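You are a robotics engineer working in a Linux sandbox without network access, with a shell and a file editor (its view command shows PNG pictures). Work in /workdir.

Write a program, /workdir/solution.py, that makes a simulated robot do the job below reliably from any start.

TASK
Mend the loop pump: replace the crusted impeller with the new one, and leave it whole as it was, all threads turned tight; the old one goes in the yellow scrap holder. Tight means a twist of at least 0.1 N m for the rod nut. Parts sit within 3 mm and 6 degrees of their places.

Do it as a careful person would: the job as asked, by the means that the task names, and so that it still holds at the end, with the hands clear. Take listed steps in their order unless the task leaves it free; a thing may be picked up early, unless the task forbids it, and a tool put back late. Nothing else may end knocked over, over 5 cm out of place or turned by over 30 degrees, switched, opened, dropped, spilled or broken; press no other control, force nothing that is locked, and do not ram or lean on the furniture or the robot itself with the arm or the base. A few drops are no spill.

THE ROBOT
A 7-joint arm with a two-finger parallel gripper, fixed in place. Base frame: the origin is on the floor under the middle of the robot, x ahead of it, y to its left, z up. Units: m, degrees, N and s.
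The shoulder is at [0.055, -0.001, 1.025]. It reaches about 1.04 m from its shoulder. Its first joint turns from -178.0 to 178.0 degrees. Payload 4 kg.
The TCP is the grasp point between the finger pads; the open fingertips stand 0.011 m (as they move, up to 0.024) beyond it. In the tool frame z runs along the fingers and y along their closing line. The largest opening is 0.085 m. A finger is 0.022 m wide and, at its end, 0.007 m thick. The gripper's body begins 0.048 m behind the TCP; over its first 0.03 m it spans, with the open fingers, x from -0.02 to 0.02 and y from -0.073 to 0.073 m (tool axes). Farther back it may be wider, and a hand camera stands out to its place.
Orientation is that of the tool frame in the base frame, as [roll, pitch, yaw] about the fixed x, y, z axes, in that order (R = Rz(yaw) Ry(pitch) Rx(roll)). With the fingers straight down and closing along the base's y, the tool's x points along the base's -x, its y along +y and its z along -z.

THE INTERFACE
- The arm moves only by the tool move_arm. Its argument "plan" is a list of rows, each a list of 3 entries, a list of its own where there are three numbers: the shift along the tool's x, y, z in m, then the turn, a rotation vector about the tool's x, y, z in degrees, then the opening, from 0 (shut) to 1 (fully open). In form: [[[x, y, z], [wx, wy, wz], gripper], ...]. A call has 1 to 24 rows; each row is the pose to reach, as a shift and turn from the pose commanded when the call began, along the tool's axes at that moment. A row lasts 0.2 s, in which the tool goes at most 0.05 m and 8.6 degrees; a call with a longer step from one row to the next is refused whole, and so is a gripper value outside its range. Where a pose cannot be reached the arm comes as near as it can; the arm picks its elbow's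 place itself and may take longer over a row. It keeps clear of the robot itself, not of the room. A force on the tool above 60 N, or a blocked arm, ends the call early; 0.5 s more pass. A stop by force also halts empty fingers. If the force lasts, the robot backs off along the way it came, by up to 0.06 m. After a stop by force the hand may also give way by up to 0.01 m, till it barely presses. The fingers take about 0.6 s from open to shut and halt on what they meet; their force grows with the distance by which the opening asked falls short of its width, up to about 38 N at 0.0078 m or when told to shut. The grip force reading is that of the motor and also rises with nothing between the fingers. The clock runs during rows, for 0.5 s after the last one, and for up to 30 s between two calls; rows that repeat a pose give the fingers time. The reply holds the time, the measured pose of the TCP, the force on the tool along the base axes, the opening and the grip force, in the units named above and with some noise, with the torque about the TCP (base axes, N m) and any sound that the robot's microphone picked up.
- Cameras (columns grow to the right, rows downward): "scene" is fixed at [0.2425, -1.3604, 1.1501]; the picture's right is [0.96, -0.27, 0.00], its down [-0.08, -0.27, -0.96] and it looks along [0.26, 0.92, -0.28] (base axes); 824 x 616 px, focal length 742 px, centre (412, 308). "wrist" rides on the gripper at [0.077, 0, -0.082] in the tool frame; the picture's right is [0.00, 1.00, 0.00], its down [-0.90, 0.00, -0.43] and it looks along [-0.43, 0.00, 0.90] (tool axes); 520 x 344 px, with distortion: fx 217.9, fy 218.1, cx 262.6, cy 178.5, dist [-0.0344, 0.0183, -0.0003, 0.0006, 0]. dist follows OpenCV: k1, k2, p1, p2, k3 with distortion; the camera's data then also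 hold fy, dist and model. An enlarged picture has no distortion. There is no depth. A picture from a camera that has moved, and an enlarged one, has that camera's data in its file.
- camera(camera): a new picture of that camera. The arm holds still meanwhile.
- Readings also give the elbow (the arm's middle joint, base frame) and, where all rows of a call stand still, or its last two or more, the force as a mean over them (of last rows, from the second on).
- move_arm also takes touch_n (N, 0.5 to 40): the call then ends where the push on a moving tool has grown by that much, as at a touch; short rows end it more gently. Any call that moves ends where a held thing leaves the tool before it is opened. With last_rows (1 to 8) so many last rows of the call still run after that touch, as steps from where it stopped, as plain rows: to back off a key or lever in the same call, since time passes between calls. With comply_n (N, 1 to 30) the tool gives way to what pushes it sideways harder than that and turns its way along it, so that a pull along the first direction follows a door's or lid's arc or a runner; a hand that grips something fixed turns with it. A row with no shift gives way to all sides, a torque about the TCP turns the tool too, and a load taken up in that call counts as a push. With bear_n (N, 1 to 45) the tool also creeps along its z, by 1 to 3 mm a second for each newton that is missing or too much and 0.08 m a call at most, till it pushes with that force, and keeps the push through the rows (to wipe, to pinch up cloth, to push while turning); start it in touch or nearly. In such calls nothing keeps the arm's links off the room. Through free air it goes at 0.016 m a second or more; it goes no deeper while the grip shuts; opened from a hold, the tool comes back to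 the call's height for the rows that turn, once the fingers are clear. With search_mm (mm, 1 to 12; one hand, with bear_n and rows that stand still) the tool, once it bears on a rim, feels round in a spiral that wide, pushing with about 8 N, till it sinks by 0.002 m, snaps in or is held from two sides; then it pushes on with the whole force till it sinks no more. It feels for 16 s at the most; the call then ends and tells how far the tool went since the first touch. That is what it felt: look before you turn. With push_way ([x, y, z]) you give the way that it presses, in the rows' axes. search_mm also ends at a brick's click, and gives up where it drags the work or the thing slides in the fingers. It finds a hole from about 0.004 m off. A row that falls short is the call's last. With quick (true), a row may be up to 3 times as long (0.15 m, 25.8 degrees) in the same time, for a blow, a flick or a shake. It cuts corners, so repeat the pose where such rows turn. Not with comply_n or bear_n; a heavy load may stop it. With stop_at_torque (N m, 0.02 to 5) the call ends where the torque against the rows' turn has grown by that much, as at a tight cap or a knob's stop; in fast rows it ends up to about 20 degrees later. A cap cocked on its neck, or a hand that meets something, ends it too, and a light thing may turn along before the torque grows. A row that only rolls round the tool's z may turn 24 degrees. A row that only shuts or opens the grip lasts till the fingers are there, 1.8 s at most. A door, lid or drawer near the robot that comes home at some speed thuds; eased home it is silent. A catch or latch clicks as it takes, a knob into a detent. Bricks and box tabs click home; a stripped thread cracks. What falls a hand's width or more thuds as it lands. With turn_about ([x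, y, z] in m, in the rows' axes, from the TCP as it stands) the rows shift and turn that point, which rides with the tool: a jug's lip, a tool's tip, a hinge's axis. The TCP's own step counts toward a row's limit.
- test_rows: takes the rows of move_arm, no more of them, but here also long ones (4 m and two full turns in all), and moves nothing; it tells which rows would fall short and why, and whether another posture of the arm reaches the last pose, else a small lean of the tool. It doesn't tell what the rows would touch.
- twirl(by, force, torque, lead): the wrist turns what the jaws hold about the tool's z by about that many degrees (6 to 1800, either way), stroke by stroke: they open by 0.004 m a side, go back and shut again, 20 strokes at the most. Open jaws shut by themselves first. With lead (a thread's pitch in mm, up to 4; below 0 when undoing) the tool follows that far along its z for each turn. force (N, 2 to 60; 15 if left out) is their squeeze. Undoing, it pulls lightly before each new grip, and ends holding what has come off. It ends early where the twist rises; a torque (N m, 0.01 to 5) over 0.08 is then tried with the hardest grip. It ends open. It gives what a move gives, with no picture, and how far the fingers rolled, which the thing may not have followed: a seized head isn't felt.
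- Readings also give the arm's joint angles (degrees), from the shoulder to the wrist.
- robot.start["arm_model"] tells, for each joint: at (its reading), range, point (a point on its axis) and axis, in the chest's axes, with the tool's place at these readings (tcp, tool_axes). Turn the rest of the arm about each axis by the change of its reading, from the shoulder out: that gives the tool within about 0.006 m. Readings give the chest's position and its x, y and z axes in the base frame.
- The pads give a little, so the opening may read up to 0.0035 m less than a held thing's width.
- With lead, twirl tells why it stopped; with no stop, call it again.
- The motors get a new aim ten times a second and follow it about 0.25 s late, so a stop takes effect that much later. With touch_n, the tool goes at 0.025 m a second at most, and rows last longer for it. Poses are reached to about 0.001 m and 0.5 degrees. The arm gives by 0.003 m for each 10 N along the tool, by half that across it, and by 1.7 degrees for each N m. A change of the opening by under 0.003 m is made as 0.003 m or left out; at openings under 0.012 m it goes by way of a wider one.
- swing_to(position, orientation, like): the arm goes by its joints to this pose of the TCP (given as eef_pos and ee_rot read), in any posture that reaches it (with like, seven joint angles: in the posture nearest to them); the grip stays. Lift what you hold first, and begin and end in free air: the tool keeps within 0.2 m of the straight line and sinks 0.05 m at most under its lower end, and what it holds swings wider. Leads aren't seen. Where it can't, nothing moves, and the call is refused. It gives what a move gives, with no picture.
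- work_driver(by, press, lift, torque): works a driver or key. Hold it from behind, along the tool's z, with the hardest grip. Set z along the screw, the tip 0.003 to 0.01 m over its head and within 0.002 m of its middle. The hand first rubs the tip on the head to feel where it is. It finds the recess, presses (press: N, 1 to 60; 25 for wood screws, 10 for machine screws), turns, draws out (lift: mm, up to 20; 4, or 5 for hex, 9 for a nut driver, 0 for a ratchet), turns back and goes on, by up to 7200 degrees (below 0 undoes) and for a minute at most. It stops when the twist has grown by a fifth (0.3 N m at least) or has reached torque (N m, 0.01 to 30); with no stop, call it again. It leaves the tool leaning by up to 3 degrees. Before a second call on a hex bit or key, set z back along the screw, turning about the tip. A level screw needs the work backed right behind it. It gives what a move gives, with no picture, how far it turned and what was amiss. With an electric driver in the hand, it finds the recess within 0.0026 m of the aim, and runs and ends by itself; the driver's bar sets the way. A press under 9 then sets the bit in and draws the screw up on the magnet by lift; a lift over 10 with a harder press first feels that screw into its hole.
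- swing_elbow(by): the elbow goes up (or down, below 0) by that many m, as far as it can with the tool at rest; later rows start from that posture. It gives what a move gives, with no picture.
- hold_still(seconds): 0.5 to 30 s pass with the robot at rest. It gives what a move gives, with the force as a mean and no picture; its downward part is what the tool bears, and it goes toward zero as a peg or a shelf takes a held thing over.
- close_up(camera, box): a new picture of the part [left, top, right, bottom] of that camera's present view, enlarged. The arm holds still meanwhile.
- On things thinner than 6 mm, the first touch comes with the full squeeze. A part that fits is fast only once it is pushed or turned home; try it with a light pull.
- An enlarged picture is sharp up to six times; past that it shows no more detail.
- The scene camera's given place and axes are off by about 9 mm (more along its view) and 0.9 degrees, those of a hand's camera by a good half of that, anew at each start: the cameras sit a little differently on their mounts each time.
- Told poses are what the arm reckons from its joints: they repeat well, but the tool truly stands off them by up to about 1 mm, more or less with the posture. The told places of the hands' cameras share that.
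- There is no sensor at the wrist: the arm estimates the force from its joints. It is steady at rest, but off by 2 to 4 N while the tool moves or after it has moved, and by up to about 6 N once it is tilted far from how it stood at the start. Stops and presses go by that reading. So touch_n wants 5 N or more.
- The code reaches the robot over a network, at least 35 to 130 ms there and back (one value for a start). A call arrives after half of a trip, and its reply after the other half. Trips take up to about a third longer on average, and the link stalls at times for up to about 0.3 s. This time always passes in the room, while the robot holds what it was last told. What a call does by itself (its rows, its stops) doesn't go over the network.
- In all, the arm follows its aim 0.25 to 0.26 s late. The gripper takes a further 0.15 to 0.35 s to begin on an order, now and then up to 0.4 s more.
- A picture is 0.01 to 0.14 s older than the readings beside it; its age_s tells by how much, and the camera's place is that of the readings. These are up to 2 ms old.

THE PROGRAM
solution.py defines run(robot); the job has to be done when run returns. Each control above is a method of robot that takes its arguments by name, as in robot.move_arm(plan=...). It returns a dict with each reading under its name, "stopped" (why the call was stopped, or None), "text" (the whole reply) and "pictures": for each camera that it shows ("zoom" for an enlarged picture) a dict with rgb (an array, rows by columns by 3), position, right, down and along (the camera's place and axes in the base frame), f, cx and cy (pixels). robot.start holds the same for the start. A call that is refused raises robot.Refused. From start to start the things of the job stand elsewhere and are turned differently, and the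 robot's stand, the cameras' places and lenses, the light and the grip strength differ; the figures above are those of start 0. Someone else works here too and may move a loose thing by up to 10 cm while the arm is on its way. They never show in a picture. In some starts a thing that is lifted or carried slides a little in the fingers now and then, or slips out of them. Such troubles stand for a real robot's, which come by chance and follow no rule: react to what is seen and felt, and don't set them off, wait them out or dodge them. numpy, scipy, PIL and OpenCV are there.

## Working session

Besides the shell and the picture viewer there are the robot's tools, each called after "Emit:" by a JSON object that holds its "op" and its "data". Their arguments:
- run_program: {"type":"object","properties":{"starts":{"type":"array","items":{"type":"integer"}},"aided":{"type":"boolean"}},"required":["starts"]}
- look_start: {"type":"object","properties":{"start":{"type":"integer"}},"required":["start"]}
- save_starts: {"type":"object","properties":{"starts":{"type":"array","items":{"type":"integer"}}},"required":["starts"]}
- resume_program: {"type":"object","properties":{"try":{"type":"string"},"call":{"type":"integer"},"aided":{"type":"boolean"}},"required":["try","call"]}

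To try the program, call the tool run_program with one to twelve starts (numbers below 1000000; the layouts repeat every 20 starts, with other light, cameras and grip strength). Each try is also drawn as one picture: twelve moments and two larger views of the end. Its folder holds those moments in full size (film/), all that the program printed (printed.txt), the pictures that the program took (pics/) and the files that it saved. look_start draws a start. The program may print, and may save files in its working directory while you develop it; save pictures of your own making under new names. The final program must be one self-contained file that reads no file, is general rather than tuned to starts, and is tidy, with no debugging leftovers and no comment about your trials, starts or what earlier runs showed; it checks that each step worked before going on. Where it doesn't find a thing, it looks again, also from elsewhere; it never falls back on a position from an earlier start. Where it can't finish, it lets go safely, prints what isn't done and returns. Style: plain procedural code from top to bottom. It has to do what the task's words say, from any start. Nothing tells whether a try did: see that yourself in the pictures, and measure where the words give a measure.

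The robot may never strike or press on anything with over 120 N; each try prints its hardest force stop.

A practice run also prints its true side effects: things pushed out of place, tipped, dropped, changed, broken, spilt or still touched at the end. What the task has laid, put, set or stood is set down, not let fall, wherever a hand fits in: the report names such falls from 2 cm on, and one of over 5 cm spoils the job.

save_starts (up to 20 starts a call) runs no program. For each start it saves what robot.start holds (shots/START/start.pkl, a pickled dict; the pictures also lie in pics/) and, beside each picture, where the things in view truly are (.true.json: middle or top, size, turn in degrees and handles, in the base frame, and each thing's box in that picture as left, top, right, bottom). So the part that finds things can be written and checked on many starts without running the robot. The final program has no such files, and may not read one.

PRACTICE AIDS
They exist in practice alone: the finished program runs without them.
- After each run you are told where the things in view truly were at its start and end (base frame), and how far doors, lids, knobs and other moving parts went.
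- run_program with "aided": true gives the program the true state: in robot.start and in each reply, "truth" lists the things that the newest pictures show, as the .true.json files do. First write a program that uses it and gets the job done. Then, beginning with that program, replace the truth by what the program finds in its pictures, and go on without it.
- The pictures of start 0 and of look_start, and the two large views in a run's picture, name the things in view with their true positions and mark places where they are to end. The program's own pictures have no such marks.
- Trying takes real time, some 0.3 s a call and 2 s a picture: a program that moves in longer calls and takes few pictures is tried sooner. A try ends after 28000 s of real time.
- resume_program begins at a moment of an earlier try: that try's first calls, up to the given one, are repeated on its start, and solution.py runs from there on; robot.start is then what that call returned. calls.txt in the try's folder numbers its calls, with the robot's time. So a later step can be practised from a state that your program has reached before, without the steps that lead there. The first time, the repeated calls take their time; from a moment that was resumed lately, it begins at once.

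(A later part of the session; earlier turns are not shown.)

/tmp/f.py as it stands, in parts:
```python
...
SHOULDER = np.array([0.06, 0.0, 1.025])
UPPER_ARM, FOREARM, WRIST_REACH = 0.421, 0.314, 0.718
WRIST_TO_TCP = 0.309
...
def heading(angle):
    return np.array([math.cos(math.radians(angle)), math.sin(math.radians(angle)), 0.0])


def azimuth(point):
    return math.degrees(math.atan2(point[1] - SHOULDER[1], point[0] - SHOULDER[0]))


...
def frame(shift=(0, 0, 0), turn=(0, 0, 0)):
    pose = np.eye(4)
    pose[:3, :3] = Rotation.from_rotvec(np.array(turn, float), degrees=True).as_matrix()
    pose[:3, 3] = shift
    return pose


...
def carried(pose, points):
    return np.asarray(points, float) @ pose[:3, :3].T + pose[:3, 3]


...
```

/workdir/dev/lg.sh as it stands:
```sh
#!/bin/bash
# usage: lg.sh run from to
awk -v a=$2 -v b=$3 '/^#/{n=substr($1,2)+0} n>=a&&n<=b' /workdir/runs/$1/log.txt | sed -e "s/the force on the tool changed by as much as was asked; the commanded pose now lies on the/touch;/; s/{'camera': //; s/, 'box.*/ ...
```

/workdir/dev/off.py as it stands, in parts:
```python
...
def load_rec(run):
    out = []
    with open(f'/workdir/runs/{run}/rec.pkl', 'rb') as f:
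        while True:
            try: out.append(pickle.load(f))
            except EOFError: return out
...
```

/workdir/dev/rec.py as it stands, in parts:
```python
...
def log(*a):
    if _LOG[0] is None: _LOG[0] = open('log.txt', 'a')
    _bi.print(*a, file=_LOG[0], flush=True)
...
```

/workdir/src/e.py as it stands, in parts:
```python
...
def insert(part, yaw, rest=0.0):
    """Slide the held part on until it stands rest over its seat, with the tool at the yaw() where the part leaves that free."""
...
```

Emit:
{"op": "run_program", "data": {"starts": [5,9,19,12,13,16,17,18], "aided": true}}

```text
start 5: the program ran to its end; ended at 1182 s after 638 calls; force stops 0; side effects: pump glass on the floor; picture: runs/024_start5/film.png
truly, at the start (base frame, m): loop pump middle [0.504, -0.505, 0.823], turned -54.0 degrees; new impeller middle [0.53, -0.697, 0.754], turned -105.0 degrees; pump cover middle [0.506, -0.504, 0.811], turned -54.0 degrees; reservoir tube middle [0.506, -0.504, 0.856], turned -54.0 degrees; reservoir top middle [0.514, -0.498, 0.897], turned -54.0 degrees; rod nut middle [0.539, -0.48, 0.907], turned -54.0 degrees; rod nut middle [0.47, -0.487, 0.907], turned -54.0 degrees; rod nut middle [0.51, -0.544, 0.907], turned -54.0 degrees; yellow scrap holder top [0.735, -0.18, 0.744], turned -90.0 degrees; drip towel middle [0.52, -0.127, 0.76], its own corners [[0.461, -0.099, 0.741], [0.494, -0.213, 0.741], [0.563, -0.221, 0.741], [0.616, -0.012, 0.742]], 29% lying open
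truly, at the end (base frame, m): loop pump middle [0.481, -0.479, 0.823], turned -54.0 degrees; pump cover middle [0.485, -0.478, 0.811], turned -54.0 degrees; reservoir tube middle [-0.179, -1.362, 0.028], turned 32.0 degrees; reservoir top middle [0.608, -0.375, 0.752], turned -54.0 degrees; rod nut middle [0.66, -0.3, 0.748], turned -17.0 degrees; rod nut middle [0.399, -0.29, 0.748], turned 116.0 degrees; rod nut middle [0.559, -0.28, 0.748], turned -22.0 degrees; crusted impeller middle [0.733, -0.182, 0.754], turned -83.0 degrees; yellow scrap holder top [0.735, -0.18, 0.744], turned -90.0 degrees; drip towel middle [0.52, -0.127, 0.76], its own corners [[0.461, -0.099, 0.741], [0.494, -0.213, 0.741], [0.563, -0.221, 0.741], [0.616, -0.012, 0.742]], 29% lying open; leaflet middle [0.818, -0.535, 0.873], turned -102.0 degrees; blue spares tray middle [0.543, -0.719, 0.746], turned -105.0 degrees
Stopped: 1.0823529411764705 is not a number from 0 to 1. Not done: fit the reservoir tube; fit the reservoir top; run down the rod nut; run down the rod nut; run down the rod nut; tighten the rod nut; tighten the rod nut; tighten the rod nut; look the pump over in its place

start 9: the program ran to its end; ended at 1567 s after 853 calls; force stops 0; side effects: none; picture: runs/024_start9/film.png
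truly, at the start (base frame, m): loop pump middle [0.515, -0.451, 0.823], turned -61.0 degrees; new impeller middle [0.533, -0.799, 0.754], turned -60.0 degrees; pump cover middle [0.518, -0.45, 0.811], turned -61.0 degrees; reservoir tube middle [0.518, -0.45, 0.856], turned -61.0 degrees; reservoir top middle [0.526, -0.445, 0.897], turned -61.0 degrees; rod nut middle [0.553, -0.43, 0.907], turned -61.0 degrees; rod nut middle [0.483, -0.429, 0.907], turned -61.0 degrees; rod nut middle [0.517, -0.49, 0.907], turned -61.0 degrees; yellow scrap holder top [0.635, -0.23, 0.744], turned -90.0 degrees
truly, at the end (base frame, m): loop pump middle [0.516, -0.451, 0.823], turned -62.0 degrees; pump cover middle [0.517, -0.45, 0.811], turned -58.0 degrees; reservoir tube middle [0.518, -0.449, 0.856], turned -61.0 degrees; reservoir top middle [0.527, -0.445, 0.897], turned -62.0 degrees; rod nut middle [0.553, -0.43, 0.907], turned -43.0 degrees; rod nut middle [0.484, -0.428, 0.907], turned -94.0 degrees; rod nut middle [0.517, -0.489, 0.907], turned -52.0 degrees; crusted impeller middle [0.634, -0.233, 0.754], turned -73.0 degrees; yellow scrap holder top [0.635, -0.23, 0.744], turned -90.0 degrees; leaflet middle [0.815, -0.443, 0.873], turned -99.0 degrees; drip towel middle [0.42, -0.178, 0.758], its own corners [[0.361, -0.149, 0.741], [0.392, -0.261, 0.741], [0.463, -0.271, 0.741], [0.516, -0.062, 0.742]], 30% lying open
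The new impeller is in, the pump is whole and tight, and the old impeller is in the scrap holder.

start 19: the program ran to its end; ended at 1511 s after 825 calls; force stops 0; side effects: none; picture: runs/024_start19/film.png
truly, at the start (base frame, m): loop pump middle [0.527, -0.498, 0.823], turned -77.0 degrees; new impeller middle [0.452, -0.697, 0.754], turned -64.0 degrees; pump cover middle [0.53, -0.498, 0.811], turned -77.0 degrees; reservoir tube middle [0.53, -0.498, 0.856], turned -77.0 degrees; reservoir top middle [0.539, -0.495, 0.897], turned -77.0 degrees; rod nut middle [0.569, -0.489, 0.907], turned -77.0 degrees; rod nut middle [0.502, -0.468, 0.907], turned -77.0 degrees; rod nut middle [0.518, -0.536, 0.907], turned -77.0 degrees; yellow scrap holder top [0.585, -0.18, 0.744], turned -90.0 degrees; drip towel middle [0.37, -0.127, 0.76], its own corners [[0.311, -0.099, 0.741], [0.344, -0.213, 0.741], [0.413, -0.221, 0.741], [0.466, -0.012, 0.742]], 29% lying open
truly, at the end (base frame, m): loop pump middle [0.504, -0.473, 0.823], turned -78.0 degrees; pump cover middle [0.507, -0.472, 0.811], turned -77.0 degrees; reservoir tube middle [0.507, -0.472, 0.856], turned -20.0 degrees; reservoir top middle [0.516, -0.471, 0.897], turned -77.0 degrees; rod nut middle [0.273, -0.415, 0.748], turned -76.0 degrees; rod nut middle [0.479, -0.443, 0.907], turned -44.0 degrees; rod nut middle [0.494, -0.511, 0.907], turned -53.0 degrees; crusted impeller middle [0.584, -0.183, 0.754], turned -83.0 degrees; yellow scrap holder top [0.585, -0.18, 0.744], turned -90.0 degrees; drip towel middle [0.37, -0.127, 0.76], its own corners [[0.311, -0.099, 0.741], [0.344, -0.213, 0.741], [0.413, -0.221, 0.741], [0.466, -0.012, 0.742]], 29%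 lying open; blue spares tray middle [0.476, -0.705, 0.746], turned -64.0 degrees
Stopped: the arm was held up on its way. Not done: run down the rod nut; tighten the rod nut; tighten the rod nut; tighten the rod nut; look the pump over in its place

start 12: the program ran to its end; ended at 817 s after 463 calls; force stops 0; side effects: none; picture: runs/024_start12/film.png
truly, at the start (base frame, m): loop pump middle [0.314, -0.456, 0.823], turned -112.0 degrees; new impeller middle [0.376, -0.742, 0.754], turned -89.0 degrees; pump cover middle [0.316, -0.457, 0.811], turned -112.0 degrees; reservoir tube middle [0.316, -0.457, 0.856], turned -112.0 degrees; reservoir top middle [0.325, -0.461, 0.897], turned -112.0 degrees; rod nut middle [0.353, -0.472, 0.907], turned -112.0 degrees; rod nut middle [0.311, -0.418, 0.907], turned -112.0 degrees; rod nut middle [0.285, -0.482, 0.907], turned -112.0 degrees; yellow scrap holder top [0.585, -0.23, 0.744], turned -90.0 degrees; drip towel middle [0.37, -0.177, 0.76], its own corners [[0.311, -0.149, 0.741], [0.344, -0.263, 0.741], [0.413, -0.271, 0.741], [0.466, -0.062, 0.742]], 29% lying open
truly, at the end (base frame, m): loop pump middle [0.314, -0.456, 0.823], turned -112.0 degrees; new impeller middle [0.317, -0.457, 0.805], turned -151.0 degrees; pump cover middle [0.42, -0.35, 0.756], turned -31.0 degrees; reservoir tube middle [0.44, -0.49, 0.775], turned -91.0 degrees; reservoir top middle [0.279, -0.604, 0.752], turned -112.0 degrees; rod nut middle [0.48, -0.42, 0.748], turned -54.0 degrees; rod nut middle [0.31, -0.33, 0.748], turned -95.0 degrees; rod nut middle [0.24, -0.36, 0.748], turned 82.0 degrees; crusted impeller middle [0.584, -0.232, 0.754], turned -89.0 degrees; yellow scrap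 holder top [0.585, -0.23, 0.744], turned -90.0 degrees; drip towel middle [0.37, -0.177, 0.76], its own corners [[0.311, -0.149, 0.741], [0.344, -0.263, 0.741], [0.413, -0.271, 0.741], [0.466, -0.062, 0.742]], 29% lying open; leaflet middle [0.702, -0.516, 0.873], turned -106.0 degrees
Stopped: the arm was held up on its way. Not done: fit the pump cover; fit the reservoir tube; fit the reservoir top; run down the rod nut; run down the rod nut; run down the rod nut; tighten the rod nut; tighten the rod nut; tighten the rod nut; look the pump over in its place

start 13: the program ran to its end; ended at 1025 s after 522 calls; force stops 0; side effects: none; picture: runs/024_start13/film.png
truly, at the start (base frame, m): loop pump middle [0.433, -0.376, 0.823], turned -167.0 degrees; new impeller middle [0.456, -0.673, 0.754], turned -126.0 degrees; pump cover middle [0.433, -0.379, 0.811], turned -167.0 degrees; reservoir tube middle [0.433, -0.379, 0.856], turned -167.0 degrees; reservoir top middle [0.435, -0.388, 0.897], turned -167.0 degrees; rod nut middle [0.443, -0.418, 0.907], turned -167.0 degrees; rod nut middle [0.462, -0.351, 0.907], turned -167.0 degrees; rod nut middle [0.395, -0.367, 0.907], turned -167.0 degrees; yellow scrap holder top [0.585, -0.13, 0.744], turned -90.0 degrees
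truly, at the end (base frame, m): loop pump middle [0.433, -0.376, 0.823], turned -167.0 degrees; new impeller middle [0.42, -0.57, 0.75], turned -126.0 degrees; pump cover middle [0.433, -0.379, 0.811], turned -167.0 degrees; reservoir tube middle [0.433, -0.379, 0.856], turned -167.0 degrees; reservoir top middle [0.436, -0.388, 0.897], turned -167.0 degrees; rod nut middle [0.401, -0.5, 0.748], turned -152.0 degrees; rod nut middle [0.46, -0.259, 0.748], turned 152.0 degrees; yellow scrap holder top [0.585, -0.13, 0.744], turned -90.0 degrees; drip towel middle [0.37, -0.077, 0.76], its own corners [[0.311, -0.049, 0.741], [0.344, -0.163, 0.741], [0.413, -0.171, 0.741], [0.466, 0.038, 0.742]], 29% lying open; leaflet middle [0.712, -0.335, 0.873], turned -103.0 degrees
Stopped: the arm was held up on its way. Not done: take off the rod nut; take off the reservoir top; take off the reservoir tube; take off the pump cover; take off the crusted impeller; fit the new impeller; fit the pump cover; fit the reservoir tube; fit the reservoir top; run down the rod nut; run down the rod nut; run down the rod nut; tighten the rod nut; tighten the rod nut; tighten the rod nut; look the pump over in its place

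start 16: the program ran to its end; ended at 2094 s after 1106 calls; force stops 0; side effects: none; picture: runs/024_start16/film.png
truly, at the start (base frame, m): loop pump middle [0.485, -0.451, 0.823], turned -37.0 degrees; new impeller middle [0.605, -0.702, 0.754], turned -115.0 degrees; pump cover middle [0.487, -0.449, 0.811], turned -37.0 degrees; reservoir tube middle [0.487, -0.449, 0.856], turned -37.0 degrees; reservoir top middle [0.493, -0.441, 0.897], turned -37.0 degrees; rod nut middle [0.511, -0.417, 0.907], turned -37.0 degrees; rod nut middle [0.447, -0.444, 0.907], turned -37.0 degrees; rod nut middle [0.502, -0.486, 0.907], turned -37.0 degrees; yellow scrap holder top [0.735, -0.18, 0.744], turned -90.0 degrees; drip towel middle [0.52, -0.127, 0.76], its own corners [[0.461, -0.099, 0.741], [0.494, -0.213, 0.741], [0.563, -0.22, 0.741], [0.616, -0.012, 0.742]], 29% lying open
truly, at the end (base frame, m): loop pump middle [0.485, -0.452, 0.823], turned -37.0 degrees; pump cover middle [0.488, -0.449, 0.811], turned -38.0 degrees; reservoir tube middle [0.488, -0.449, 0.856], turned 7.0 degrees; reservoir top middle [0.493, -0.441, 0.897], turned -37.0 degrees; rod nut middle [0.511, -0.418, 0.907], turned -44.0 degrees; rod nut middle [0.447, -0.444, 0.907], turned -52.0 degrees; rod nut middle [0.502, -0.486, 0.907], turned -51.0 degrees; crusted impeller middle [0.735, -0.184, 0.754], turned -72.0 degrees; yellow scrap holder top [0.735, -0.18, 0.744], turned -90.0 degrees; blue spares tray middle [0.614, -0.726, 0.746], turned -115.0 degrees; drip towel middle [0.52, -0.127, 0.76], its own corners [[0.461, -0.099, 0.741], [0.494, -0.213, 0.741], [0.563, -0.22, 0.741], [0.616, -0.012, 0.742]], 29% lying open
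The new impeller is in, the pump is whole and tight, and the old impeller is in the scrap holder.

start 17: the program ran to its end; ended at 600 s after 321 calls; force stops 0; side effects: none; picture: runs/024_start17/film.png
truly, at the start (base frame, m): loop pump middle [0.368, -0.515, 0.823], turned -40.0 degrees; new impeller middle [0.464, -0.701, 0.754], turned -116.0 degrees; pump cover middle [0.369, -0.513, 0.811], turned -40.0 degrees; reservoir tube middle [0.369, -0.513, 0.856], turned -40.0 degrees; reservoir top middle [0.376, -0.505, 0.897], turned -40.0 degrees; rod nut middle [0.395, -0.482, 0.907], turned -40.0 degrees; rod nut middle [0.33, -0.506, 0.907], turned -40.0 degrees; rod nut middle [0.383, -0.55, 0.907], turned -40.0 degrees; yellow scrap holder top [0.635, -0.18, 0.744], turned -90.0 degrees
truly, at the end (base frame, m): loop pump middle [0.368, -0.515, 0.823], turned -40.0 degrees; new impeller middle [0.5, -0.511, 0.75], turned -156.0 degrees; pump cover middle [0.37, -0.513, 0.811], turned -40.0 degrees; reservoir tube middle [0.43, -0.454, 0.768], turned -128.0 degrees; reservoir top middle [0.476, -0.402, 0.752], turned -40.0 degrees; rod nut middle [0.31, -0.41, 0.748], turned 54.0 degrees; rod nut middle [0.44, -0.321, 0.748], turned 32.0 degrees; rod nut middle [0.55, -0.47, 0.748], turned -30.0 degrees; yellow scrap holder top [0.635, -0.18, 0.744], turned -90.0 degrees; leaflet middle [0.741, -0.492, 0.873], turned -102.0 degrees; blue spares tray middle [0.472, -0.725, 0.746], turned -116.0 degrees
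Stopped: 1.0823529411764705 is not a number from 0 to 1. Not done: take off the reservoir tube; take off the pump cover; take off the crusted impeller; fit the new impeller; fit the pump cover; fit the reservoir tube; fit the reservoir top; run down the rod nut; run down the rod nut; run down the rod nut; tighten the rod nut; tighten the rod nut; tighten the rod nut; look the pump over in its place

start 18: the program ran to its end; ended at 2155 s after 1002 calls; force stops 0; side effects: none; picture: runs/024_start18/film.png
truly, at the start (base frame, m): loop pump middle [0.403, -0.365, 0.823], turned -88.0 degrees; new impeller middle [0.553, -0.688, 0.754], turned -100.0 degrees; pump cover middle [0.405, -0.364, 0.811], turned -88.0 degrees; reservoir tube middle [0.405, -0.364, 0.856], turned -88.0 degrees; reservoir top middle [0.415, -0.364, 0.897], turned -88.0 degrees; rod nut middle [0.445, -0.363, 0.907], turned -88.0 degrees; rod nut middle [0.384, -0.331, 0.907], turned -88.0 degrees; rod nut middle [0.387, -0.4, 0.907], turned -88.0 degrees; yellow scrap holder top [0.685, -0.13, 0.744], turned -90.0 degrees
truly, at the end (base frame, m): loop pump middle [0.402, -0.365, 0.823], turned -88.0 degrees; pump cover middle [0.406, -0.364, 0.811], turned -103.0 degrees; reservoir tube middle [0.406, -0.364, 0.856], turned -88.0 degrees; reservoir top middle [0.36, -0.58, 0.752], turned -3.0 degrees; rod nut middle [0.481, -0.259, 0.748], turned -60.0 degrees; rod nut middle [0.401, -0.24, 0.748], turned -146.0 degrees; rod nut middle [0.341, -0.26, 0.748], turned 13.0 degrees; crusted impeller middle [0.682, -0.133, 0.754], turned -90.0 degrees; yellow scrap holder top [0.685, -0.13, 0.744], turned -90.0 degrees; blue spares tray middle [0.567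, -0.709, 0.746], turned -100.0 degrees; leaflet middle [0.794, -0.48, 0.873], turned -105.0 degrees
Stopped: eight tries at it came to nothing. Not done: fit the reservoir top; run down the rod nut; run down the rod nut; run down the rod nut; tighten the rod nut; tighten the rod nut; tighten the rod nut; look the pump over in its place
```

```bash
cd /workdir && python3 dev/dr.py 024 | cut -c1-420; for r in 19 12 13; do echo "== $r"; grep -B4 -A0 'GAVE UP' runs/024_start$r/log.txt | grep -v '      T ' | cut -c1-260; grep -A9 'GAVE UP' runs/024_start$r/log.txt | grep -o 'in [a-z_]*$' | tr '\n' ' '; done
```

```text
== 024_start12
  #250 rod-nut T(z8,t0) s0.58 [0-0 l-16 r7 0.64] [0-0 l-0 r7 0.73] .
  #406 pump-cove ON T(z16,t180) s0.95 [180-0 l-0 r9 0.89] short GAVE UP Stuck: ine 1323, in install <run_path>.Stuck: the arm was held up on its way short end #463
== 024_start13
  #129 rod-nut T(z8,t0) s0.69 [0-0 l19 r8 0.87] [0-0 l0 r18 0.85] .
 REALSLIP s0.21 s0.13 s0.4 s0.21 s0.41 s0.19 s0.47 s0.18 s0.17 s0.28 s0.23 s0.13 s0.23 s0.17 s0.51 s0.19 s0.15 s0.16 s0.12 s0.2 s0.27 short GAVE UP Stuck: n.py", line 1213, in pick_up <run_path>.Stuck: the arm was held up on its way end #522
== 024_start16
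 REALSLIP s0.83
  #300 rese-top T(z12,t0) s0.76 [0-0 l-0 r12 0.76] .
  #351 rese-tube T(z35,t0) s0.46 s0.51 s0.51 s0.17 s0.23 s0.18 s0.31 s0.2 s0.2 s0.48 [0-0 l0 r24 0.56] .
  #470 pump-cove ON T(z71,t0) [0-0 l0 r18 0.78] .
  #513 crus-impe ON T(z65,t0) [0-0 l0 r16 0.67] .
  #602 rese-tube T(z35,t0) s0.5 s0.2 s0.18 s0.28 s0.34 s0.19 s0.18 s0.2 s0.18 s0.55 [0-0 l0 r47 0.59] OK
  #726 rese-top T(z12,t0) s0.75 [0-0 l10 r65 0.76] [0-0 l0 r46 0.8] OK
 SEARCHED SEARCHED OK
 SEARCHED OK
  #937 rod-nut T(z8,t0) s0.61 [0-0 l0 r21 0.72] SLID AGAIN#980 [0-0 l0 r13 0.74] OK
 end #1106
== 024_start17
  #298 rese-tube T(z28,t90) s0.57 GAVE UP Stuck: row), turn_of(row)) for row in rows], **options): end #321
== 024_start18
  #304 pump-cove ON T(z71,t0) [0-0 l0 r31 0.76] .
  #390 pump-cove T(z16,t0) s0.82 [0-0 l10 r46 0.83] [0-0 l-0 r52 0.77] OK
  #478 rese-top ON T(z12,t180) s0.75 [180-0 l-0 r12 0.76] [180-90 l-40 r13 0.54] [180-0 l-0 r39 0.75] met met AGAIN#572 s0.69 [180-0 l0 r51 0.66] [180-90 l45 r11 0.79] [180-0 l0 r44 0.75] met met AGAIN#659 s0.25 s0.12 s0.16 s0.23 s0.11 s0.12 s0.09 s0.18 s0.25 AGAIN#741 s0.24 s0.13 s0.17 s0.3 s0.12 s0.09 s0.11 s0.1 s0.09 s0.25 AGAIN#829 s0.24 s0.11 s0.18 s0.25 s0.13 s0.17 s0.11 s0.11 s0.24 AGAIN#911 s0.26 s0.11 s0.17 
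== 024_start19
  #290 rese-tube ON T(z116,t0) [0-0 l0 r16 0.7] .
  #348 crus-impe ON T(z65,t0) [0-0 l0 r37 0.73] REALSLIP AGAIN#375 s0.15 s0.78 [0-0 l0 r36 0.16] s0.76 [0-0 l0 r30 0.74] .
  #503 rese-tube ON T(z28,t90) s0.64 [90-0 l-40 r8 0.62] [90-90 l45 r18 0.64] [0-0 l0 r87 0.65] OK
  #616 rese-top T(z12,t0) s0.77 [0-0 l-0 r16 0.77] OK
  #802 rod-nut T(z8,t180) s0.58 short GAVE UP Stuck: ", line 1398, in do_up <run_path>.Stuck: the arm was held up on its way short end #825
== 024_start5
  #195 rod-nut T(z8,t0) s0.56 [0-0 l31 r7 0.97] [0-0 l0 r22 0.74] .
  #370 crus-impe ON T(z65,t0) [0-0 l0 r19 0.71] .
 REALSLIP s0.2 s0.19 s0.19 s0.18 s0.23 s0.09 s0.02 s0.35 s0.24 s0.27 AGAIN#548 s0.19 s0.2 s0.19 s0.12 s0.29 s0.11 s0.05 s0.32 s0.45 s0.25 GAVE UP Stuck: row), turn_of(row)) for row in rows], **options): end #638
== 024_start9
  #318 crus-impe ON T(z65,t0) [0-0 l0 r40 0.77]
  #347 crus-impe T(z10,t0) s0.76 [0-0 l0 r27 0.79] .
  #404 new-impe T(z10,t0) s0.86 [0-0 l-0 r45 0.8] OK
 s0.81
  #481 pump-cove T(z18,t2) s0.8 [0-0 l0 r-15 0.63] SLID OK
  #554 rese-top T(z12,t0) s0.76 [0-0 l-0 r38 0.77] OK
 end #853
== 19
#822 hold_ t1503.3 0.3567 -0.4217 1.0081 | -180.0 0.1 -3.4 F -1.6 0.3 -3.0 Mz -0.2 g 0.0848 0.1 j7 54.4 {'seconds': 0.5} 
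#823 close_up {'camera': 'wrist', 'box': [215, 147, 309, 209]}
  seek [ 0.27  -0.416  0.74 ] (array([ 272.91, -415.67,  755.88]), 159.8, 180.0) 0.58
#824 move_ t1510.5 0.3011 -0.4374 0.9584 | -175.9 33.6 -42.5 F 1.5 0.6 -2.5 Mz -0.07 g 0.042 0.1 j7 16.9  ['out of reach, approached as far as the arm can: row 8 (row 8: joint 6 at its end (1 is at the shoulder); short by 0.012 m and 9.0 degrees)']
GAVE UP Stuck: ", line 1398, in do_up
in do_up in take_off_bench in pick_up in look_at_part == 12
#459 move_ t806.9 0.4809 -0.2869 1.0174 | -179.9 -0.1 45.7 F 0.0 -1.0 1.5 Mz -0.04 g 0.0852 0.1 j7 61.6  
#460 hold_ t808.0 0.481 -0.2868 1.0169 | -179.9 -0.1 45.6 F -0.6 -1.8 1.4 Mz 0.01 g 0.0852 0.0 j7 61.5 {'seconds': 0.5} 
#461 close_up {'camera': 'wrist', 'box': [217, 147, 314, 212]}
#462 move_ t816.2 0.454 -0.3456 0.9598 | -174.1 33.4 -1.0 F -1.3 0.7 3.3 Mz 0.17 g 0.0804 0.1 j7 38.8  ['out of reach, approached as far as the arm can: row 8 (row 8: joint 6 at its end (1 is at the shoulder); short by 0.004 m and 3.0 degrees)']
GAVE UP Stuck: ine 1323, in install
in install in take_off_bench in pick_up in look_at_part == 13
#518 move_ t1020.4 0.3629 -0.2701 1.0088 | 179.9 -0.2 174.3 F 0.8 0.7 0.4 Mz -0.04 g 0.0852 0.0 j7 -98.1  
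#519 hold_ t1021.5 0.363 -0.2698 1.0087 | 179.9 -0.2 174.5 F 0.5 0.9 0.2 Mz -0.05 g 0.0852 0.1 j7 -98.0 {'seconds': 0.5} 
#520 close_up {'camera': 'wrist', 'box': [217, 145, 312, 208]}
#521 move_ t1023.8 0.4193 -0.2739 1.0081 | -180.0 -0.3 -125.4 F 1.6 0.0 1.0 Mz -0.11 g 0.0852 0.1 j7 -43.0  ['out of reach, approached as far as the arm can: row 8 (row 8: joint 1 at its end (1 is at the shoulder); short by 0.005 m and 5.0 degrees)']
GAVE UP Stuck: n.py", line 1213, in pick_up
in pick_up in look_at_part in seek_part in examine 
```

```bash
cd /workdir && for r in 5 13 16 19; do echo "== $r"; n=$(grep -m1 'left the tool' runs/024_start$r/log.txt | cut -d' ' -f1 | tr -d '#'); bash dev/lg.sh 024_start$r $((n-2)) $((n+12)) 175 | grep -v 'swing\|hold_\|close_up\|T \(drip\|yellow\|blue\|loop\)' | head -12; done
```

```text
== 5
#455 t791.6 0.428 -0.3595 0.8112 | -179.9 0.1 -3.9 F 1.2 -0.2 2.2 Mz 0.19 g 0.0562 21.3 j7 30.1  
#456 t792.7 0.4281 -0.3599 0.8258 | -179.9 0.0 -3.9 F 0.3 -0.4 -1.9 Mz 0.12 g 0.0562 20.6 j7 30.5  
#457 t793.9 0.428 -0.3599 0.9654 | 179.9 -0.2 -3.9 F 0.1 0.0 -1.2 Mz 0.08 g 0.0335 2.6 j7 33.5  ['stopped in row 5: the held thing left the tool; the commanded pose is now the
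  AGAIN True
#458 t795.6 0.4281 -0.3598 0.9656 | 180.0 -0.1 -3.9 F -0.1 0.9 -0.9 Mz 0.13 g 0.0673 0.1 j7 33.5  ['heard: thud, thud']
#459 t796.4 0.4282 -0.3597 0.9759 | 180.0 -0.1 -3.9 F -0.1 1.0 -0.8 Mz -0.03 g 0.0673 0.0 j7 33.7  
STEP install ['reservoir tube']
#460 t797.8 0.4275 -0.3595 1.0201 | 180.0 -0.1 -3.9 F 0.5 -0.1 -0.7 Mz 0.18 g 0.0853 0.0 j7 34.5  
      T reservoir tube [-0.179, -1.362, 0.028] yaw 32.0 tilt 90 [-0.002, 0.058]
#464 t801.9 0.5253 -0.525 1.0758 | -179.9 -23.1 -48.4 F 1.2 -0.3 -0.1 Mz 0.1 g 0.0853 0.0 j7 6.3  
#468 t805.9 0.5461 -0.3081 1.0759 | 180.0 -23.2 -32.5 F -1.1 -2.4 -0.5 Mz 0.06 g 0.0853 0.1 j7 10.8  
== 13
#305 t556.2 0.3949 -0.3672 0.948 | -180.0 0.1 112.5 F 1.3 0.0 -0.6 Mz -0.12 g 0.0188 26.5 j7 139.8  
#306 t557.0 0.3947 -0.3677 0.9571 | -180.0 0.1 112.5 F 0.8 1.0 0.2 Mz -0.03 g 0.0188 27.3 j7 140.2  
#307 t558.2 0.3298 -0.3003 0.9578 | -179.9 0.1 92.3 F 2.8 -0.1 0.5 Mz -0.1 g 0.0 22.1 j7 123.9  ['heard: thud', 'stopped in row 3: the held thing left the tool; the commanded 
  AGAIN True
#308 t559.3 0.3299 -0.3004 0.9574 | -179.9 -0.1 92.3 F 2.3 -0.2 -0.7 Mz -0.11 g 0.0308 0.0 j7 123.9  ['heard: thud']
#309 t560.1 0.3298 -0.3003 0.9681 | -179.9 0.0 92.3 F 0.1 0.8 -0.7 Mz -0.07 g 0.0308 0.0 j7 124.6  
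STEP remove ['rod nut']
#310 t561.5 0.3297 -0.2999 1.0197 | -180.0 0.1 92.4 F 0.4 1.1 -0.1 Mz -0.01 g 0.0852 0.0 j7 127.3  
      T rod nut [-0.121, -0.118, 0.054] yaw 128.0 tilt 0 [0.046, 0.062]
#314 t570.0 0.4751 -0.4227 1.0735 | 180.0 -23.0 -45.5 F -0.7 1.2 -2.5 Mz 0.04 g 0.0852 0.1 j7 10.5  
#318 t574.7 0.483 -0.2073 1.0739 | 179.9 -23.2 -26.1 F 0.4 0.1 -0.5 Mz -0.02 g 0.0852 0.1 j7 -2.8  
== 16
#52 t77.2 0.6005 -0.6967 0.9649 | 179.8 -37.8 -51.3 F 0.8 1.4 2.9 Mz -0.2 g 0.0132 33.8 j7 -5.1  
#53 t80.5 0.5067 -0.2967 0.9643 | 180.0 -34.4 -151.6 F 1.6 0.1 1.5 Mz -0.07 g 0.0132 33.8 j7 -127.4  
#54 t82.1 0.506 -0.2972 0.794 | 180.0 -34.4 -151.6 F 1.5 0.4 1.3 Mz -0.02 g 0.0 27.6 j7 -135.3  ['stopped in row 5: the held thing left the tool; the commanded pose is now the
  AGAIN True
#55 t83.3 0.5059 -0.2972 0.7938 | 180.0 -34.4 -151.6 F 1.5 0.3 1.2 Mz -0.02 g 0.0248 0.0 j7 -135.3  
#56 t86.0 0.5062 -0.2972 0.9492 | -180.0 -34.3 -151.5 F 1.4 0.0 1.0 Mz -0.15 g 0.0248 0.1 j7 -127.5  
STEP bring_near ['new impeller']
#57 t87.8 0.5054 -0.2972 1.0202 | 180.0 -34.3 -151.6 F 1.2 -0.3 1.6 Mz -0.21 g 0.0853 0.0 j7 -123.6  
      T new impeller [0.501, -0.301, 0.75] yaw 142.0 tilt 0 [0.74, 0.76]
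#61 t97.0 0.5301 -0.4917 1.0734 | 179.9 -23.0 -46.5 F 1.9 1.6 1.8 Mz -0.28 g 0.0853 0.0 j7 7.0  
#65 t101.9 0.5425 -0.2746 1.0735 | -179.9 -23.1 -29.9 F 1.1 1.1 0.8 Mz -0.07 g 0.0853 0.0 j7 -11.6  
== 19
#373 t685.3 0.3469 -0.3479 0.7744 | 179.7 0.1 -46.7 F 1.5 0.1 -0.2 Mz -0.19 g 0.0128 32.9 j7 -33.7  
#374 t686.3 0.347 -0.348 0.7889 | 179.7 0.2 -46.7 F -0.1 -0.3 -2.5 Mz -0.13 g 0.0124 0.0 j7 -32.4  
#375 t686.9 0.3473 -0.3483 0.7997 | 179.7 0.1 -46.7 F -0.4 -0.9 -1.9 Mz -0.08 g 0.0 25.5 j7 -31.6  ['stopped in row 1: the held thing left the tool; the commanded pose is now 
  AGAIN True
#376 t688.1 0.3474 -0.3485 0.7999 | 179.7 0.1 -46.7 F -0.3 -0.8 -1.7 Mz -0.13 g 0.0248 0.1 j7 -31.5  
#377 t690.9 0.3476 -0.3486 0.9503 | 179.6 0.0 -46.7 F 0.3 0.2 -2.9 Mz -0.23 g 0.0248 0.0 j7 -21.4  
STEP remove ['crusted impeller']
#378 t692.4 0.3476 -0.348 1.02 | 179.6 0.1 -46.7 F 1.2 -1.7 -3.1 Mz -0.21 g 0.0853 0.1 j7 -17.3  
      T crusted impeller [0.351, -0.35, 0.75] yaw -70.0 tilt 0 [0.74, 0.76]
#382 t697.3 0.5474 -0.5195 1.0742 | -179.7 -22.9 -46.6 F -0.9 0.3 -1.6 Mz -0.18 g 0.0853 0.1 j7 -1.9  
#386 t701.7 0.5622 -0.3022 1.0742 | 179.8 -23.1 -30.7 F -0.3 -0.8 -2.6 Mz -0.05 g 0.0853 0.1 j7 11.8  
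```

```bash
cd /workdir && cat > dev/j.py <<'EOF'
import sys, glob; sys.path.insert(0, '/workdir/dev')
from off import *
np.set_printoptions(suppress=True, linewidth=200)
for d in sorted(glob.glob(f'/workdir/runs/{sys.argv[1]}*')):
    rec = load_rec(d.split('/')[-1])
    J = np.array([r[2]['joint angles'] for r in rec if isinstance(r[2], dict) and 'joint angles' in r[2]])
    E = np.array([r[2]['elbow'] for r in rec if isinstance(r[2], dict) and 'joint angles' in r[2]])
    print(d[-7:], J.min(0).round().astype(int), J.max(0).round().astype(int), 'elbow z', E[:, 2].min().round(2))
print([(j['range']) for j in rec[0][2]['arm_model']['joints']] if 'joints' in rec[0][2]['arm_model'] else rec[0][2]['arm_model'])
EOF
python3 dev/j.py 020; python3 dev/j.py 024 | head -8
```

```text
_start0 [ -90    8  -60   25  -49   23 -152] [-16  76  59 101  51 106 151] elbow z 1.12
start22 [ -86    5  -51   25  -37   17 -147] [-17  71  60 116  37 100 150] elbow z 1.16
start23 [ -83    7  -54   24  -34   32 -150] [-10  72  49 112  40  99 146] elbow z 1.16
_start3 [ -84    7  -55   24  -36   32 -150] [-11  72  51 112  40  98 148] elbow z 1.16
start30 [ -94    5  -67   24  -38   13 -166] [ -9  77  64 117  49  96 151] elbow z 1.12
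start31 [ -90   -2  -80   25  -37   20 -167] [  4  70  75 126  52  95 152] elbow z 1.17
start32 [-106  -12  -99   23  -33   28 -159] [-28  75  53 117  78 103 146] elbow z 1.14
start33 [ -88    1  -63   24  -34   30 -155] [-16  73  58 112  47  97 148] elbow z 1.15
start34 [ -82   20  -55   25  -49   42 -153] [ 46  73  96  92  48 102 155] elbow z 1.15
start35 [ -80    1  -54   25  -40   24 -147] [ -1  69  73 122  35  98 154] elbow z 1.17
start36 [ -72   13  -58   24  -47   26 -153] [ 14  76  65 107  49 107 154] elbow z 1.13
_start7 [ -95  -36  -76   24  -40   19 -158] [107  72  79 128  53 102 156] elbow z 1.16
{'at': [107.01, -35.58, 65.31, 91.97, 32.99, 102.4, 141.51], 'range': [[-175.0, 175.0], [-126.0, 126.0], [-175.0, 175.0], [2.0, 145.0], [-175.0, 175.0], [-117.0, 117.0], [-175.0, 175.0]], 'point': [[0.06, 0.0, -0.1284], [0.0651, 0.0016, 0.0], [0.107, -0.1136, 0.1711], [0.1389, -0.2269, 0.3456], [0.2941, -0.0962, 0.3938], [0.3748, -0.0315, 0.4165], [0.3751, -0.0318, 0.2491]], 'axis': [[0.0, 0.0, 1.0], [-0.9563, -0.2925, 0.0], [-0.1702, 0.5564, -0.8133], [-0.6156, 0.5845, 0.5286], [-0.7631, -0.6094, -0.2149], [-0.6234, 0.7819, -0.0037], [-0.0025, 0.0028, 1.0]], 'slides': [False, False, False, False, False, False, False], 'tcp': [0.3754, -0.0322, 0.107], 'tool_axes': [[-1.0, -0.0012, -0.0024], [-0.0012, 1.0, -0.0028], [0.0025, -0.0028, -1.0]]}
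start12 [-113    6  -69   24  -48   13 -156] [-26  74  48 126  51 117 144] elbow z 1.14
start13 [-175  -48 -139   24  -48   36 -156] [-17  72  54 119  55 118 155] elbow z 1.16
start16 [ -82   14  -62   24  -50   31 -158] [ -4  77  78 110  50 107 158] elbow z 1.12
start17 [ -88    8  -59   24  -48   38 -151] [-19  73  60 100  49 102 145] elbow z 1.15
start18 [ -98    3  -78   23  -28   23 -158] [ -9  76  48 119  60 111 144] elbow z 1.12
start19 [ -84   12  -58   24  -58   25 -156] [  7  76  63 122  51 118 157] elbow z 1.13
_start5 [ -80    2  -62   23  -57   15 -157] [  9  73 102 110  51 106 151] elbow z 1.14
_start9 [-101   14  -58   25  -47   14 -154] [-10  78  57 120  51 102 156] elbow z 1.11
```

```bash
cd /workdir && cat > dev/roll.py <<'EOF'
import sys, glob, re, math
for d in sorted(glob.glob('/workdir/runs/019*') + glob.glob('/workdir/runs/02[34]*') + glob.glob('/workdir/runs/01[3-8]*')):
    name = None; pp = None; step = None; old = []
    for l in open(d + '/log.txt'):
        w = l.split()
        if not w: continue
        if l.startswith('  pump (') or 'calibrated' in l: v = [float(x) for x in re.findall(r'-?\d+\.\d*', l)]; pp = (v[0]/1e3, v[1]/1e3) if 'pump' in l else (v[8]/1e3, v[9]/1e3)
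        if w[0] == 'STEP': step = 'rod nut' if 'nut' in l else 'reservoir tube' if 'tube' in l else None
        if w[0] == 'DROPPED' and w[2] in ('nut', 'tube'): name = ' '.join(w[1:3]); at = [float(x) for x in re.findall(r'-?\d+\.\d*', l)]; kind = 'inj'
        elif l[0] == '#' and 'left the tool' in l and step: name = step; at = [float(x) for x in w[3:6]]; kind = 'REAL'
        elif w[0] == 'T' and name and ' '.join(w[1:3]) == name:
            c = [float(x) for x in re.findall(r'-?\d+\.\d*', l)]
            if name == 'rod nut' and (abs(c[2] - 0.907) < 0.001 or any(math.dist(c[:3], o) < 0.004 for o in old)): continue
            print(d.split('/')[-1], kind, name[-4:], 'h%3.0f' % ((at[2] - 0.74 - (0.027 if 'nut' in name else 0.07))*1e3), 'from pump %3.0f' % (math.dist(at[:2], pp)*1e3), 'x %.2f' % at[0], '-> went %4.0f' % (math.dist(at[:2], c[:2])*1e3), 'dir %4.0f' % math.degrees(math.atan2(c[1]-at[1], c[0]-at[0])), 'z %4.0f' % ((c[2]-0.74)*1e3), 'tilt', w[9]); name = None
        if w[0] == 'T' and w[1] == 'rod': old.append([float(x) for x in re.findall(r'-?\d+\.\d*', l)][:3])
EOF
python3 dev/roll.py | sort -k3,3 -s | cut -c1-110
```

```text
013_start0 REAL  nut h191 from pump  81 x 0.34 -> went  116 dir -123 z    9 tilt 90
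016_start22 REAL  nut h171 from pump 119 x 0.36 -> went   47 dir  134 z    9 tilt 90
019_start1 inj  nut h180 from pump 123 x 0.38 -> went   27 dir   80 z    8 tilt 0
019_start1 inj  nut h129 from pump  98 x 0.38 -> went   41 dir   -3 z    8 tilt 180
019_start10 inj  nut h181 from pump 147 x 0.51 -> went   38 dir  120 z    8 tilt 0
019_start10 inj  nut h181 from pump 103 x 0.35 -> went 1150 dir  161 z -732 tilt 180
019_start11 inj  nut h181 from pump 152 x 0.27 -> went   13 dir  -29 z    8 tilt 0
019_start4 inj  nut h181 from pump 142 x 0.36 -> went   47 dir    4 z    8 tilt 0
019_start6 inj  nut h103 from pump 171 x 0.49 -> went  180 dir  -91 z    9 tilt 90
019_start6 inj  nut h101 from pump 131 x 0.43 -> went   73 dir  -95 z    9 tilt 90
019_start6 inj  nut h125 from pump 159 x 0.54 -> went  149 dir  172 z  203 tilt 0
019_start8 inj  nut h180 from pump 127 x 0.54 -> went  312 dir  -63 z    9 tilt 90
023_start1 inj  nut h 99 from pump 207 x 0.36 -> went    4 dir  135 z    8 tilt 0
023_start1 inj  nut h114 from pump 121 x 0.46 -> went  132 dir -176 z    9 tilt 90
023_start10 inj  nut h113 from pump 127 x 0.31 -> went   93 dir  -29 z  203 tilt 0
023_start11 inj  nut h189 from pump  59 x 0.46 -> went   71 dir  -31 z    9 tilt 90
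023_start11 inj  nut h191 from pump  29 x 0.40 -> went  403 dir  165 z -685 tilt 90
023_start14 inj  nut h110 from pump 133 x 0.38 -> went   96 dir   11 z  203 tilt 1
023_start14 inj  nut h190 from pump  33 x 0.50 -> went  192 dir   53 z    9 tilt 90
023_start2 inj  nut h190 from pump  77 x 0.34 -> went  348 dir -167 z -731 tilt 90
023_start4 inj  nut h182 from pump 171 x 0.38 -> went   31 dir   36 z    8 tilt 0
023_start4 inj  nut h189 from pump  54 x 0.45 -> went  746 dir -178 z -732 tilt 180
023_start5 inj  nut h181 from pump 114 x 0.44 -> went  153 dir   31 z    9 tilt 90
023_start8 inj  nut h181 from pump 202 x 0.40 -> went  475 dir  165 z -685 tilt 90
024_start12 inj  nut h180 from pump 127 x 0.24 -> went   36 dir  -67 z    8 tilt 0
024_start13 inj  nut h181 from pump 142 x 0.39 -> went   37 dir   64 z    8 tilt 0
024_start13 REAL  nut h191 from pump 130 x 0.33 -> went  486 dir  158 z -686 tilt 0
024_start16 inj  nut h134 from pump 250 x 0.67 -> went  212 dir -139 z  198 tilt 2
024_start19 inj  nut h114 from pump 132 x 0.39 -> went  117 dir -178 z    8 tilt 180
024_start5 inj  nut h182 from pump 118 x 0.42 -> went   28 dir  -77 z    8 tilt 0
019_start1 inj tube h178 from pump  82 x 0.40 -> went   50 dir   99 z  109 tilt 32
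019_start11 inj tube h142 from pump   2 x 0.42 -> went    2 dir   63 z  116 tilt 0
019_start11 inj tube h115 from pump 127 x 0.54 -> went    1 dir    0 z   35 tilt 0
019_start2 inj tube h146 from pump   3 x 0.34 -> went    2 dir  -27 z  116 tilt 0
019_start2 inj tube h 95 from pump 134 x 0.27 -> went   10 dir  -11 z   35 tilt 0
019_start6 inj tube h157 from pump   1 x 0.38 -> went  129 dir  -24 z   35 tilt 0
019_start6 inj tube h122 from pump 130 x 0.50 -> went   56 dir -153 z   35 tilt 0
019_start6 inj tube h100 from pump 127 x 0.50 -> went   53 dir   -8 z   28 tilt 90
019_start9 inj tube h178 from pump  85 x 0.58 -> went   48 dir -126 z  110 tilt 32
023_start14 inj tube h143 from pump   2 x 0.50 -> went    9 dir   13 z  120 tilt 9
023_start19 inj tube h158 from pump   1 x 0.51 -> went    1 dir -135 z  116 tilt 0
023_start4 inj tube h150 from pump   2 x 0.50 -> went    4 dir  -27 z  116 tilt 0
024_start16 inj tube h178 from pump 118 x 0.42 -> went   33 dir -151 z   35 tilt 0
024_start16 inj tube h 98 from pump 130 x 0.42 -> went   33 dir  -87 z   35 tilt 0
024_start17 inj tube h180 from pump 163 x 0.36 -> went  126 dir  -56 z   28 tilt 90
024_start19 inj tube h158 from pump   2 x 0.50 -> went    3 dir  -45 z  116 tilt 0
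024_start19 inj tube h187 from pump   2 x 0.51 -> went  102 dir -170 z   28 tilt 90
024_start5 REAL tube h155 from pump 130 x 0.43 -> went 1172 dir -121 z -712 tilt 90
```

```bash
cd /workdir && bash dev/lg.sh 024_start18 476 700 190 | grep -v 'swing\|hold_\|close_up\|T \(drip\|yellow\|blue\|loop\|rod\|pump\|crus\|new\|reservoir tube\)' | grep -v '^#' | sed 's/array(//; s/  */ /g' | head -50; grep -n 'close_up' runs/024_start18/log.txt | awk -F'#' '{split($2,a," "); if (a[1]>495 && a[1]<680) printf "%s ", a[1]}'
```

```text
 DROPPED reservoir top [ 0.404 -0.369 0.965]
 AGAIN True
STEP install ['reservoir top']
 ON PUMP?
 T reservoir top [0.377, -0.477, 0.752] yaw 57.0 tilt 180 [0.74, 0.765]
 pump ([ 404.99, -364.23, 739.39]), 2.8, 0.0) 0.67
 AGAIN False
STEP install ['reservoir top']
 seek [ 0.355 -0.469 0.739] ([ 368.67, -470.57, 764.39]), -153.0, 180.0) 0.75
 part reservoir top 180 turn 0 way -153 [ 0. -0.] 12.0 0.058 ([ 368.38, -471.57, 764.39]), -152.9, 180.0) 0.76
 down True 180 -0.2 way -153 [ 0. -0.]
 T reservoir top [0.379, -0.536, 0.752] yaw 57.0 tilt 180 [0.74, 0.765]
 part reservoir top 180 turn 90 way 27 [ -0. -40.] 12.6 0.058 ([ 370.93, -530.57, 764.39]), -152.3, 180.0) 0.54
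 down True 90 -12.8 way -153 [ 0. 50.]
 T reservoir top [0.341, -0.535, 0.752] yaw -128.0 tilt 180 [0.74, 0.765]
 part reservoir top 180 turn 0 way -158 [-0. -0.] 38.8 0.058 ([ 347.88, -540.82, 764.39]), 22.1, 180.0) 0.75
 met something 7.900364887842404
 met something 7.900364887842404
 AGAIN False
STEP install ['reservoir top']
 T reservoir top [0.342, -0.535, 0.752] yaw -129.0 tilt 180 [0.74, 0.765]
 seek [ 0.337 -0.532 0.739] ([ 348.99, -540.08, 764.39]), 21.7, 180.0) 0.69
 part reservoir top 180 turn 0 way 22 [0. 0.] 51.1 0.058 ([ 349.36, -541.35, 764.39]), 21.9, 180.0) 0.66
 down True 180 0.0 way -18 [0. 0.]
 T reservoir top [0.368, -0.531, 0.752] yaw -169.0 tilt 180 [0.74, 0.765]
 part reservoir top 180 turn 90 way -139 [ 0. 45.] 11.1 0.058 ([ 369.67, -540.43, 764.39]), -138.6, 180.0) 0.79
 down True 90 -1.8 way 22 [ 1. -45.]
 T reservoir top [0.359, -0.58, 0.752] yaw 0.0 tilt 180 [0.74, 0.765]
 part reservoir top 180 turn 0 way -149 [0. 0.] 43.5 0.058 ([ 358.01, -569.75, 764.39]), 30.7, 180.0) 0.75
 met something 6.200364887842369
 met something 3.7003648878424222
 AGAIN False
STEP install ['reservoir top']
 T reservoir top [0.36, -0.58, 0.752] yaw -3.0 tilt 151 [0.714, 0.791]
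 seek [ 0.361 -0.565 0.739] ([ 360.24, -569.25, 764.39]), 30.1, 180.0) 0.25
 T radiator fan [0.555, -1.035, 0.752] yaw -86.0 tilt 0 [0.74, 0.765]
 seek [ 0.551 -0.683 0.739] ([ 540.93, -673.36, 739.39]), -112.6, 0.0) 0.12
 seek [ 0.655 -0.149 0.739] ([ 669.58, -145.33, 739.39]), -125.1, 0.0) 0.16
496 500 503 507 513 528 532 538 555 559 566 578 582 586 589 593 599 614 618 625 642 646 653 665 669 673 676 
```

```bash
cd /workdir && cat > dev/t30.py <<'EOF'
from ov import *
import glob
def bend(tool):
    wrist = carried(tool, (0, 0, -WRIST_TO_TCP))
    reach, side = np.linalg.norm(wrist - SHOULDER), heading(azimuth(wrist) + 90)
    dip = math.degrees(math.acos(np.clip((FOREARM ** 2 + reach ** 2 - UPPER_ARM ** 2) / (2 * FOREARM * reach), -1, 1)))
    forearm = carried(frame(turn=dip * side), (wrist - SHOULDER) / reach)
    return math.degrees(math.acos(forearm @ tool[:3, 2]))
rows = []
for d in sorted(glob.glob('/workdir/runs/02[034]*')):
    for n, r in enumerate(load_rec(d.split('/')[-1])):
        r = r[2]
        if isinstance(r, dict) and 'joint angles' in r and n > 3:
            t = frame(r['eef_pos']); t[:3, :3] = Rotation.from_euler('xyz', r['ee_rot'], degrees=True).as_matrix()
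            rows.append((d[-12:], n, bend(t), r['joint angles'][5], r['joint angles'][2], r['stopped']))
B = np.array([r[2:5] for r in rows])
for lo in range(90, 130, 4):
    m = (B[:, 0] >= lo) & (B[:, 0] < lo + 4)
    if m.any(): print(lo, m.sum(), 'j6', B[m, 1].min(), B[m, 1].max())
for r in rows:
    if r[3] > 113: print(r[:2], round(r[2]), r[3], r[4], str(r[5])[:50])
for run in sorted({r[0] for r in rows}):
    j = [r[4] for r in rows if r[0] == run]; print(run[-11:], round(min(j)), round(max(j)), end='; ')
EOF
cd dev && python3 t30.py
```

```text
90 614 j6 86.3 102.6
94 573 j6 89.7 105.9
98 184 j6 93.9 104.3
102 22 j6 99.6 112.4
106 15 j6 102.3 112.0
110 9 j6 106.6 117.7
114 8 j6 110.3 117.7
118 3 j6 117.1 117.9
('/023_start14', 927) 116 114.8 20.0 None
('/023_start14', 928) 116 114.8 19.9 None
('/023_start14', 938) 116 115.2 20.3 None
('/024_start12', 462) 118 117.4 13.0 None
('/024_start12', 463) 118 117.4 16.4 None
('/024_start13', 397) 113 117.7 -24.1 None
('/024_start13', 398) 113 117.4 -24.2 None
('/024_start13', 403) 118 117.1 13.8 None
('/024_start13', 492) 113 113.9 -1.8 None
('/024_start13', 493) 113 113.8 -1.8 None
('/024_start13', 498) 119 117.9 14.7 None
('/024_start19', 546) 114 116.7 17.6 None
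('/024_start19', 551) 112 114.9 18.0 None
('/024_start19', 824) 117 117.4 3.4 None
('/024_start19', 825) 118 117.7 3.5 None
020_start22 -51 60; 020_start23 -54 49; 020_start30 -67 64; 020_start31 -80 75; 020_start32 -99 53; 020_start33 -63 58; 020_start34 -55 60; 020_start35 -54 73; 020_start36 -58 65; 023_start10 -90 64; 023_start11 -71 75; 023_start14 -61 71; 023_start19 -58 69; 024_start12 -69 48; 024_start13 -139 54; 024_start16 -62 78; 024_start17 -59 60; 024_start18 -78 48; 024_start19 -58 63; /020_start0 -60 59; /020_start3 -55 51; /020_start7 -76 79; /023_start1 -72 51; /023_start2 -55 50; /023_start4 -59 67; /023_start5 -58 65; /023_start8 -58 68; /023_start9 -59 74; /024_start5 -62 102; /024_start9 -58 57; 
```

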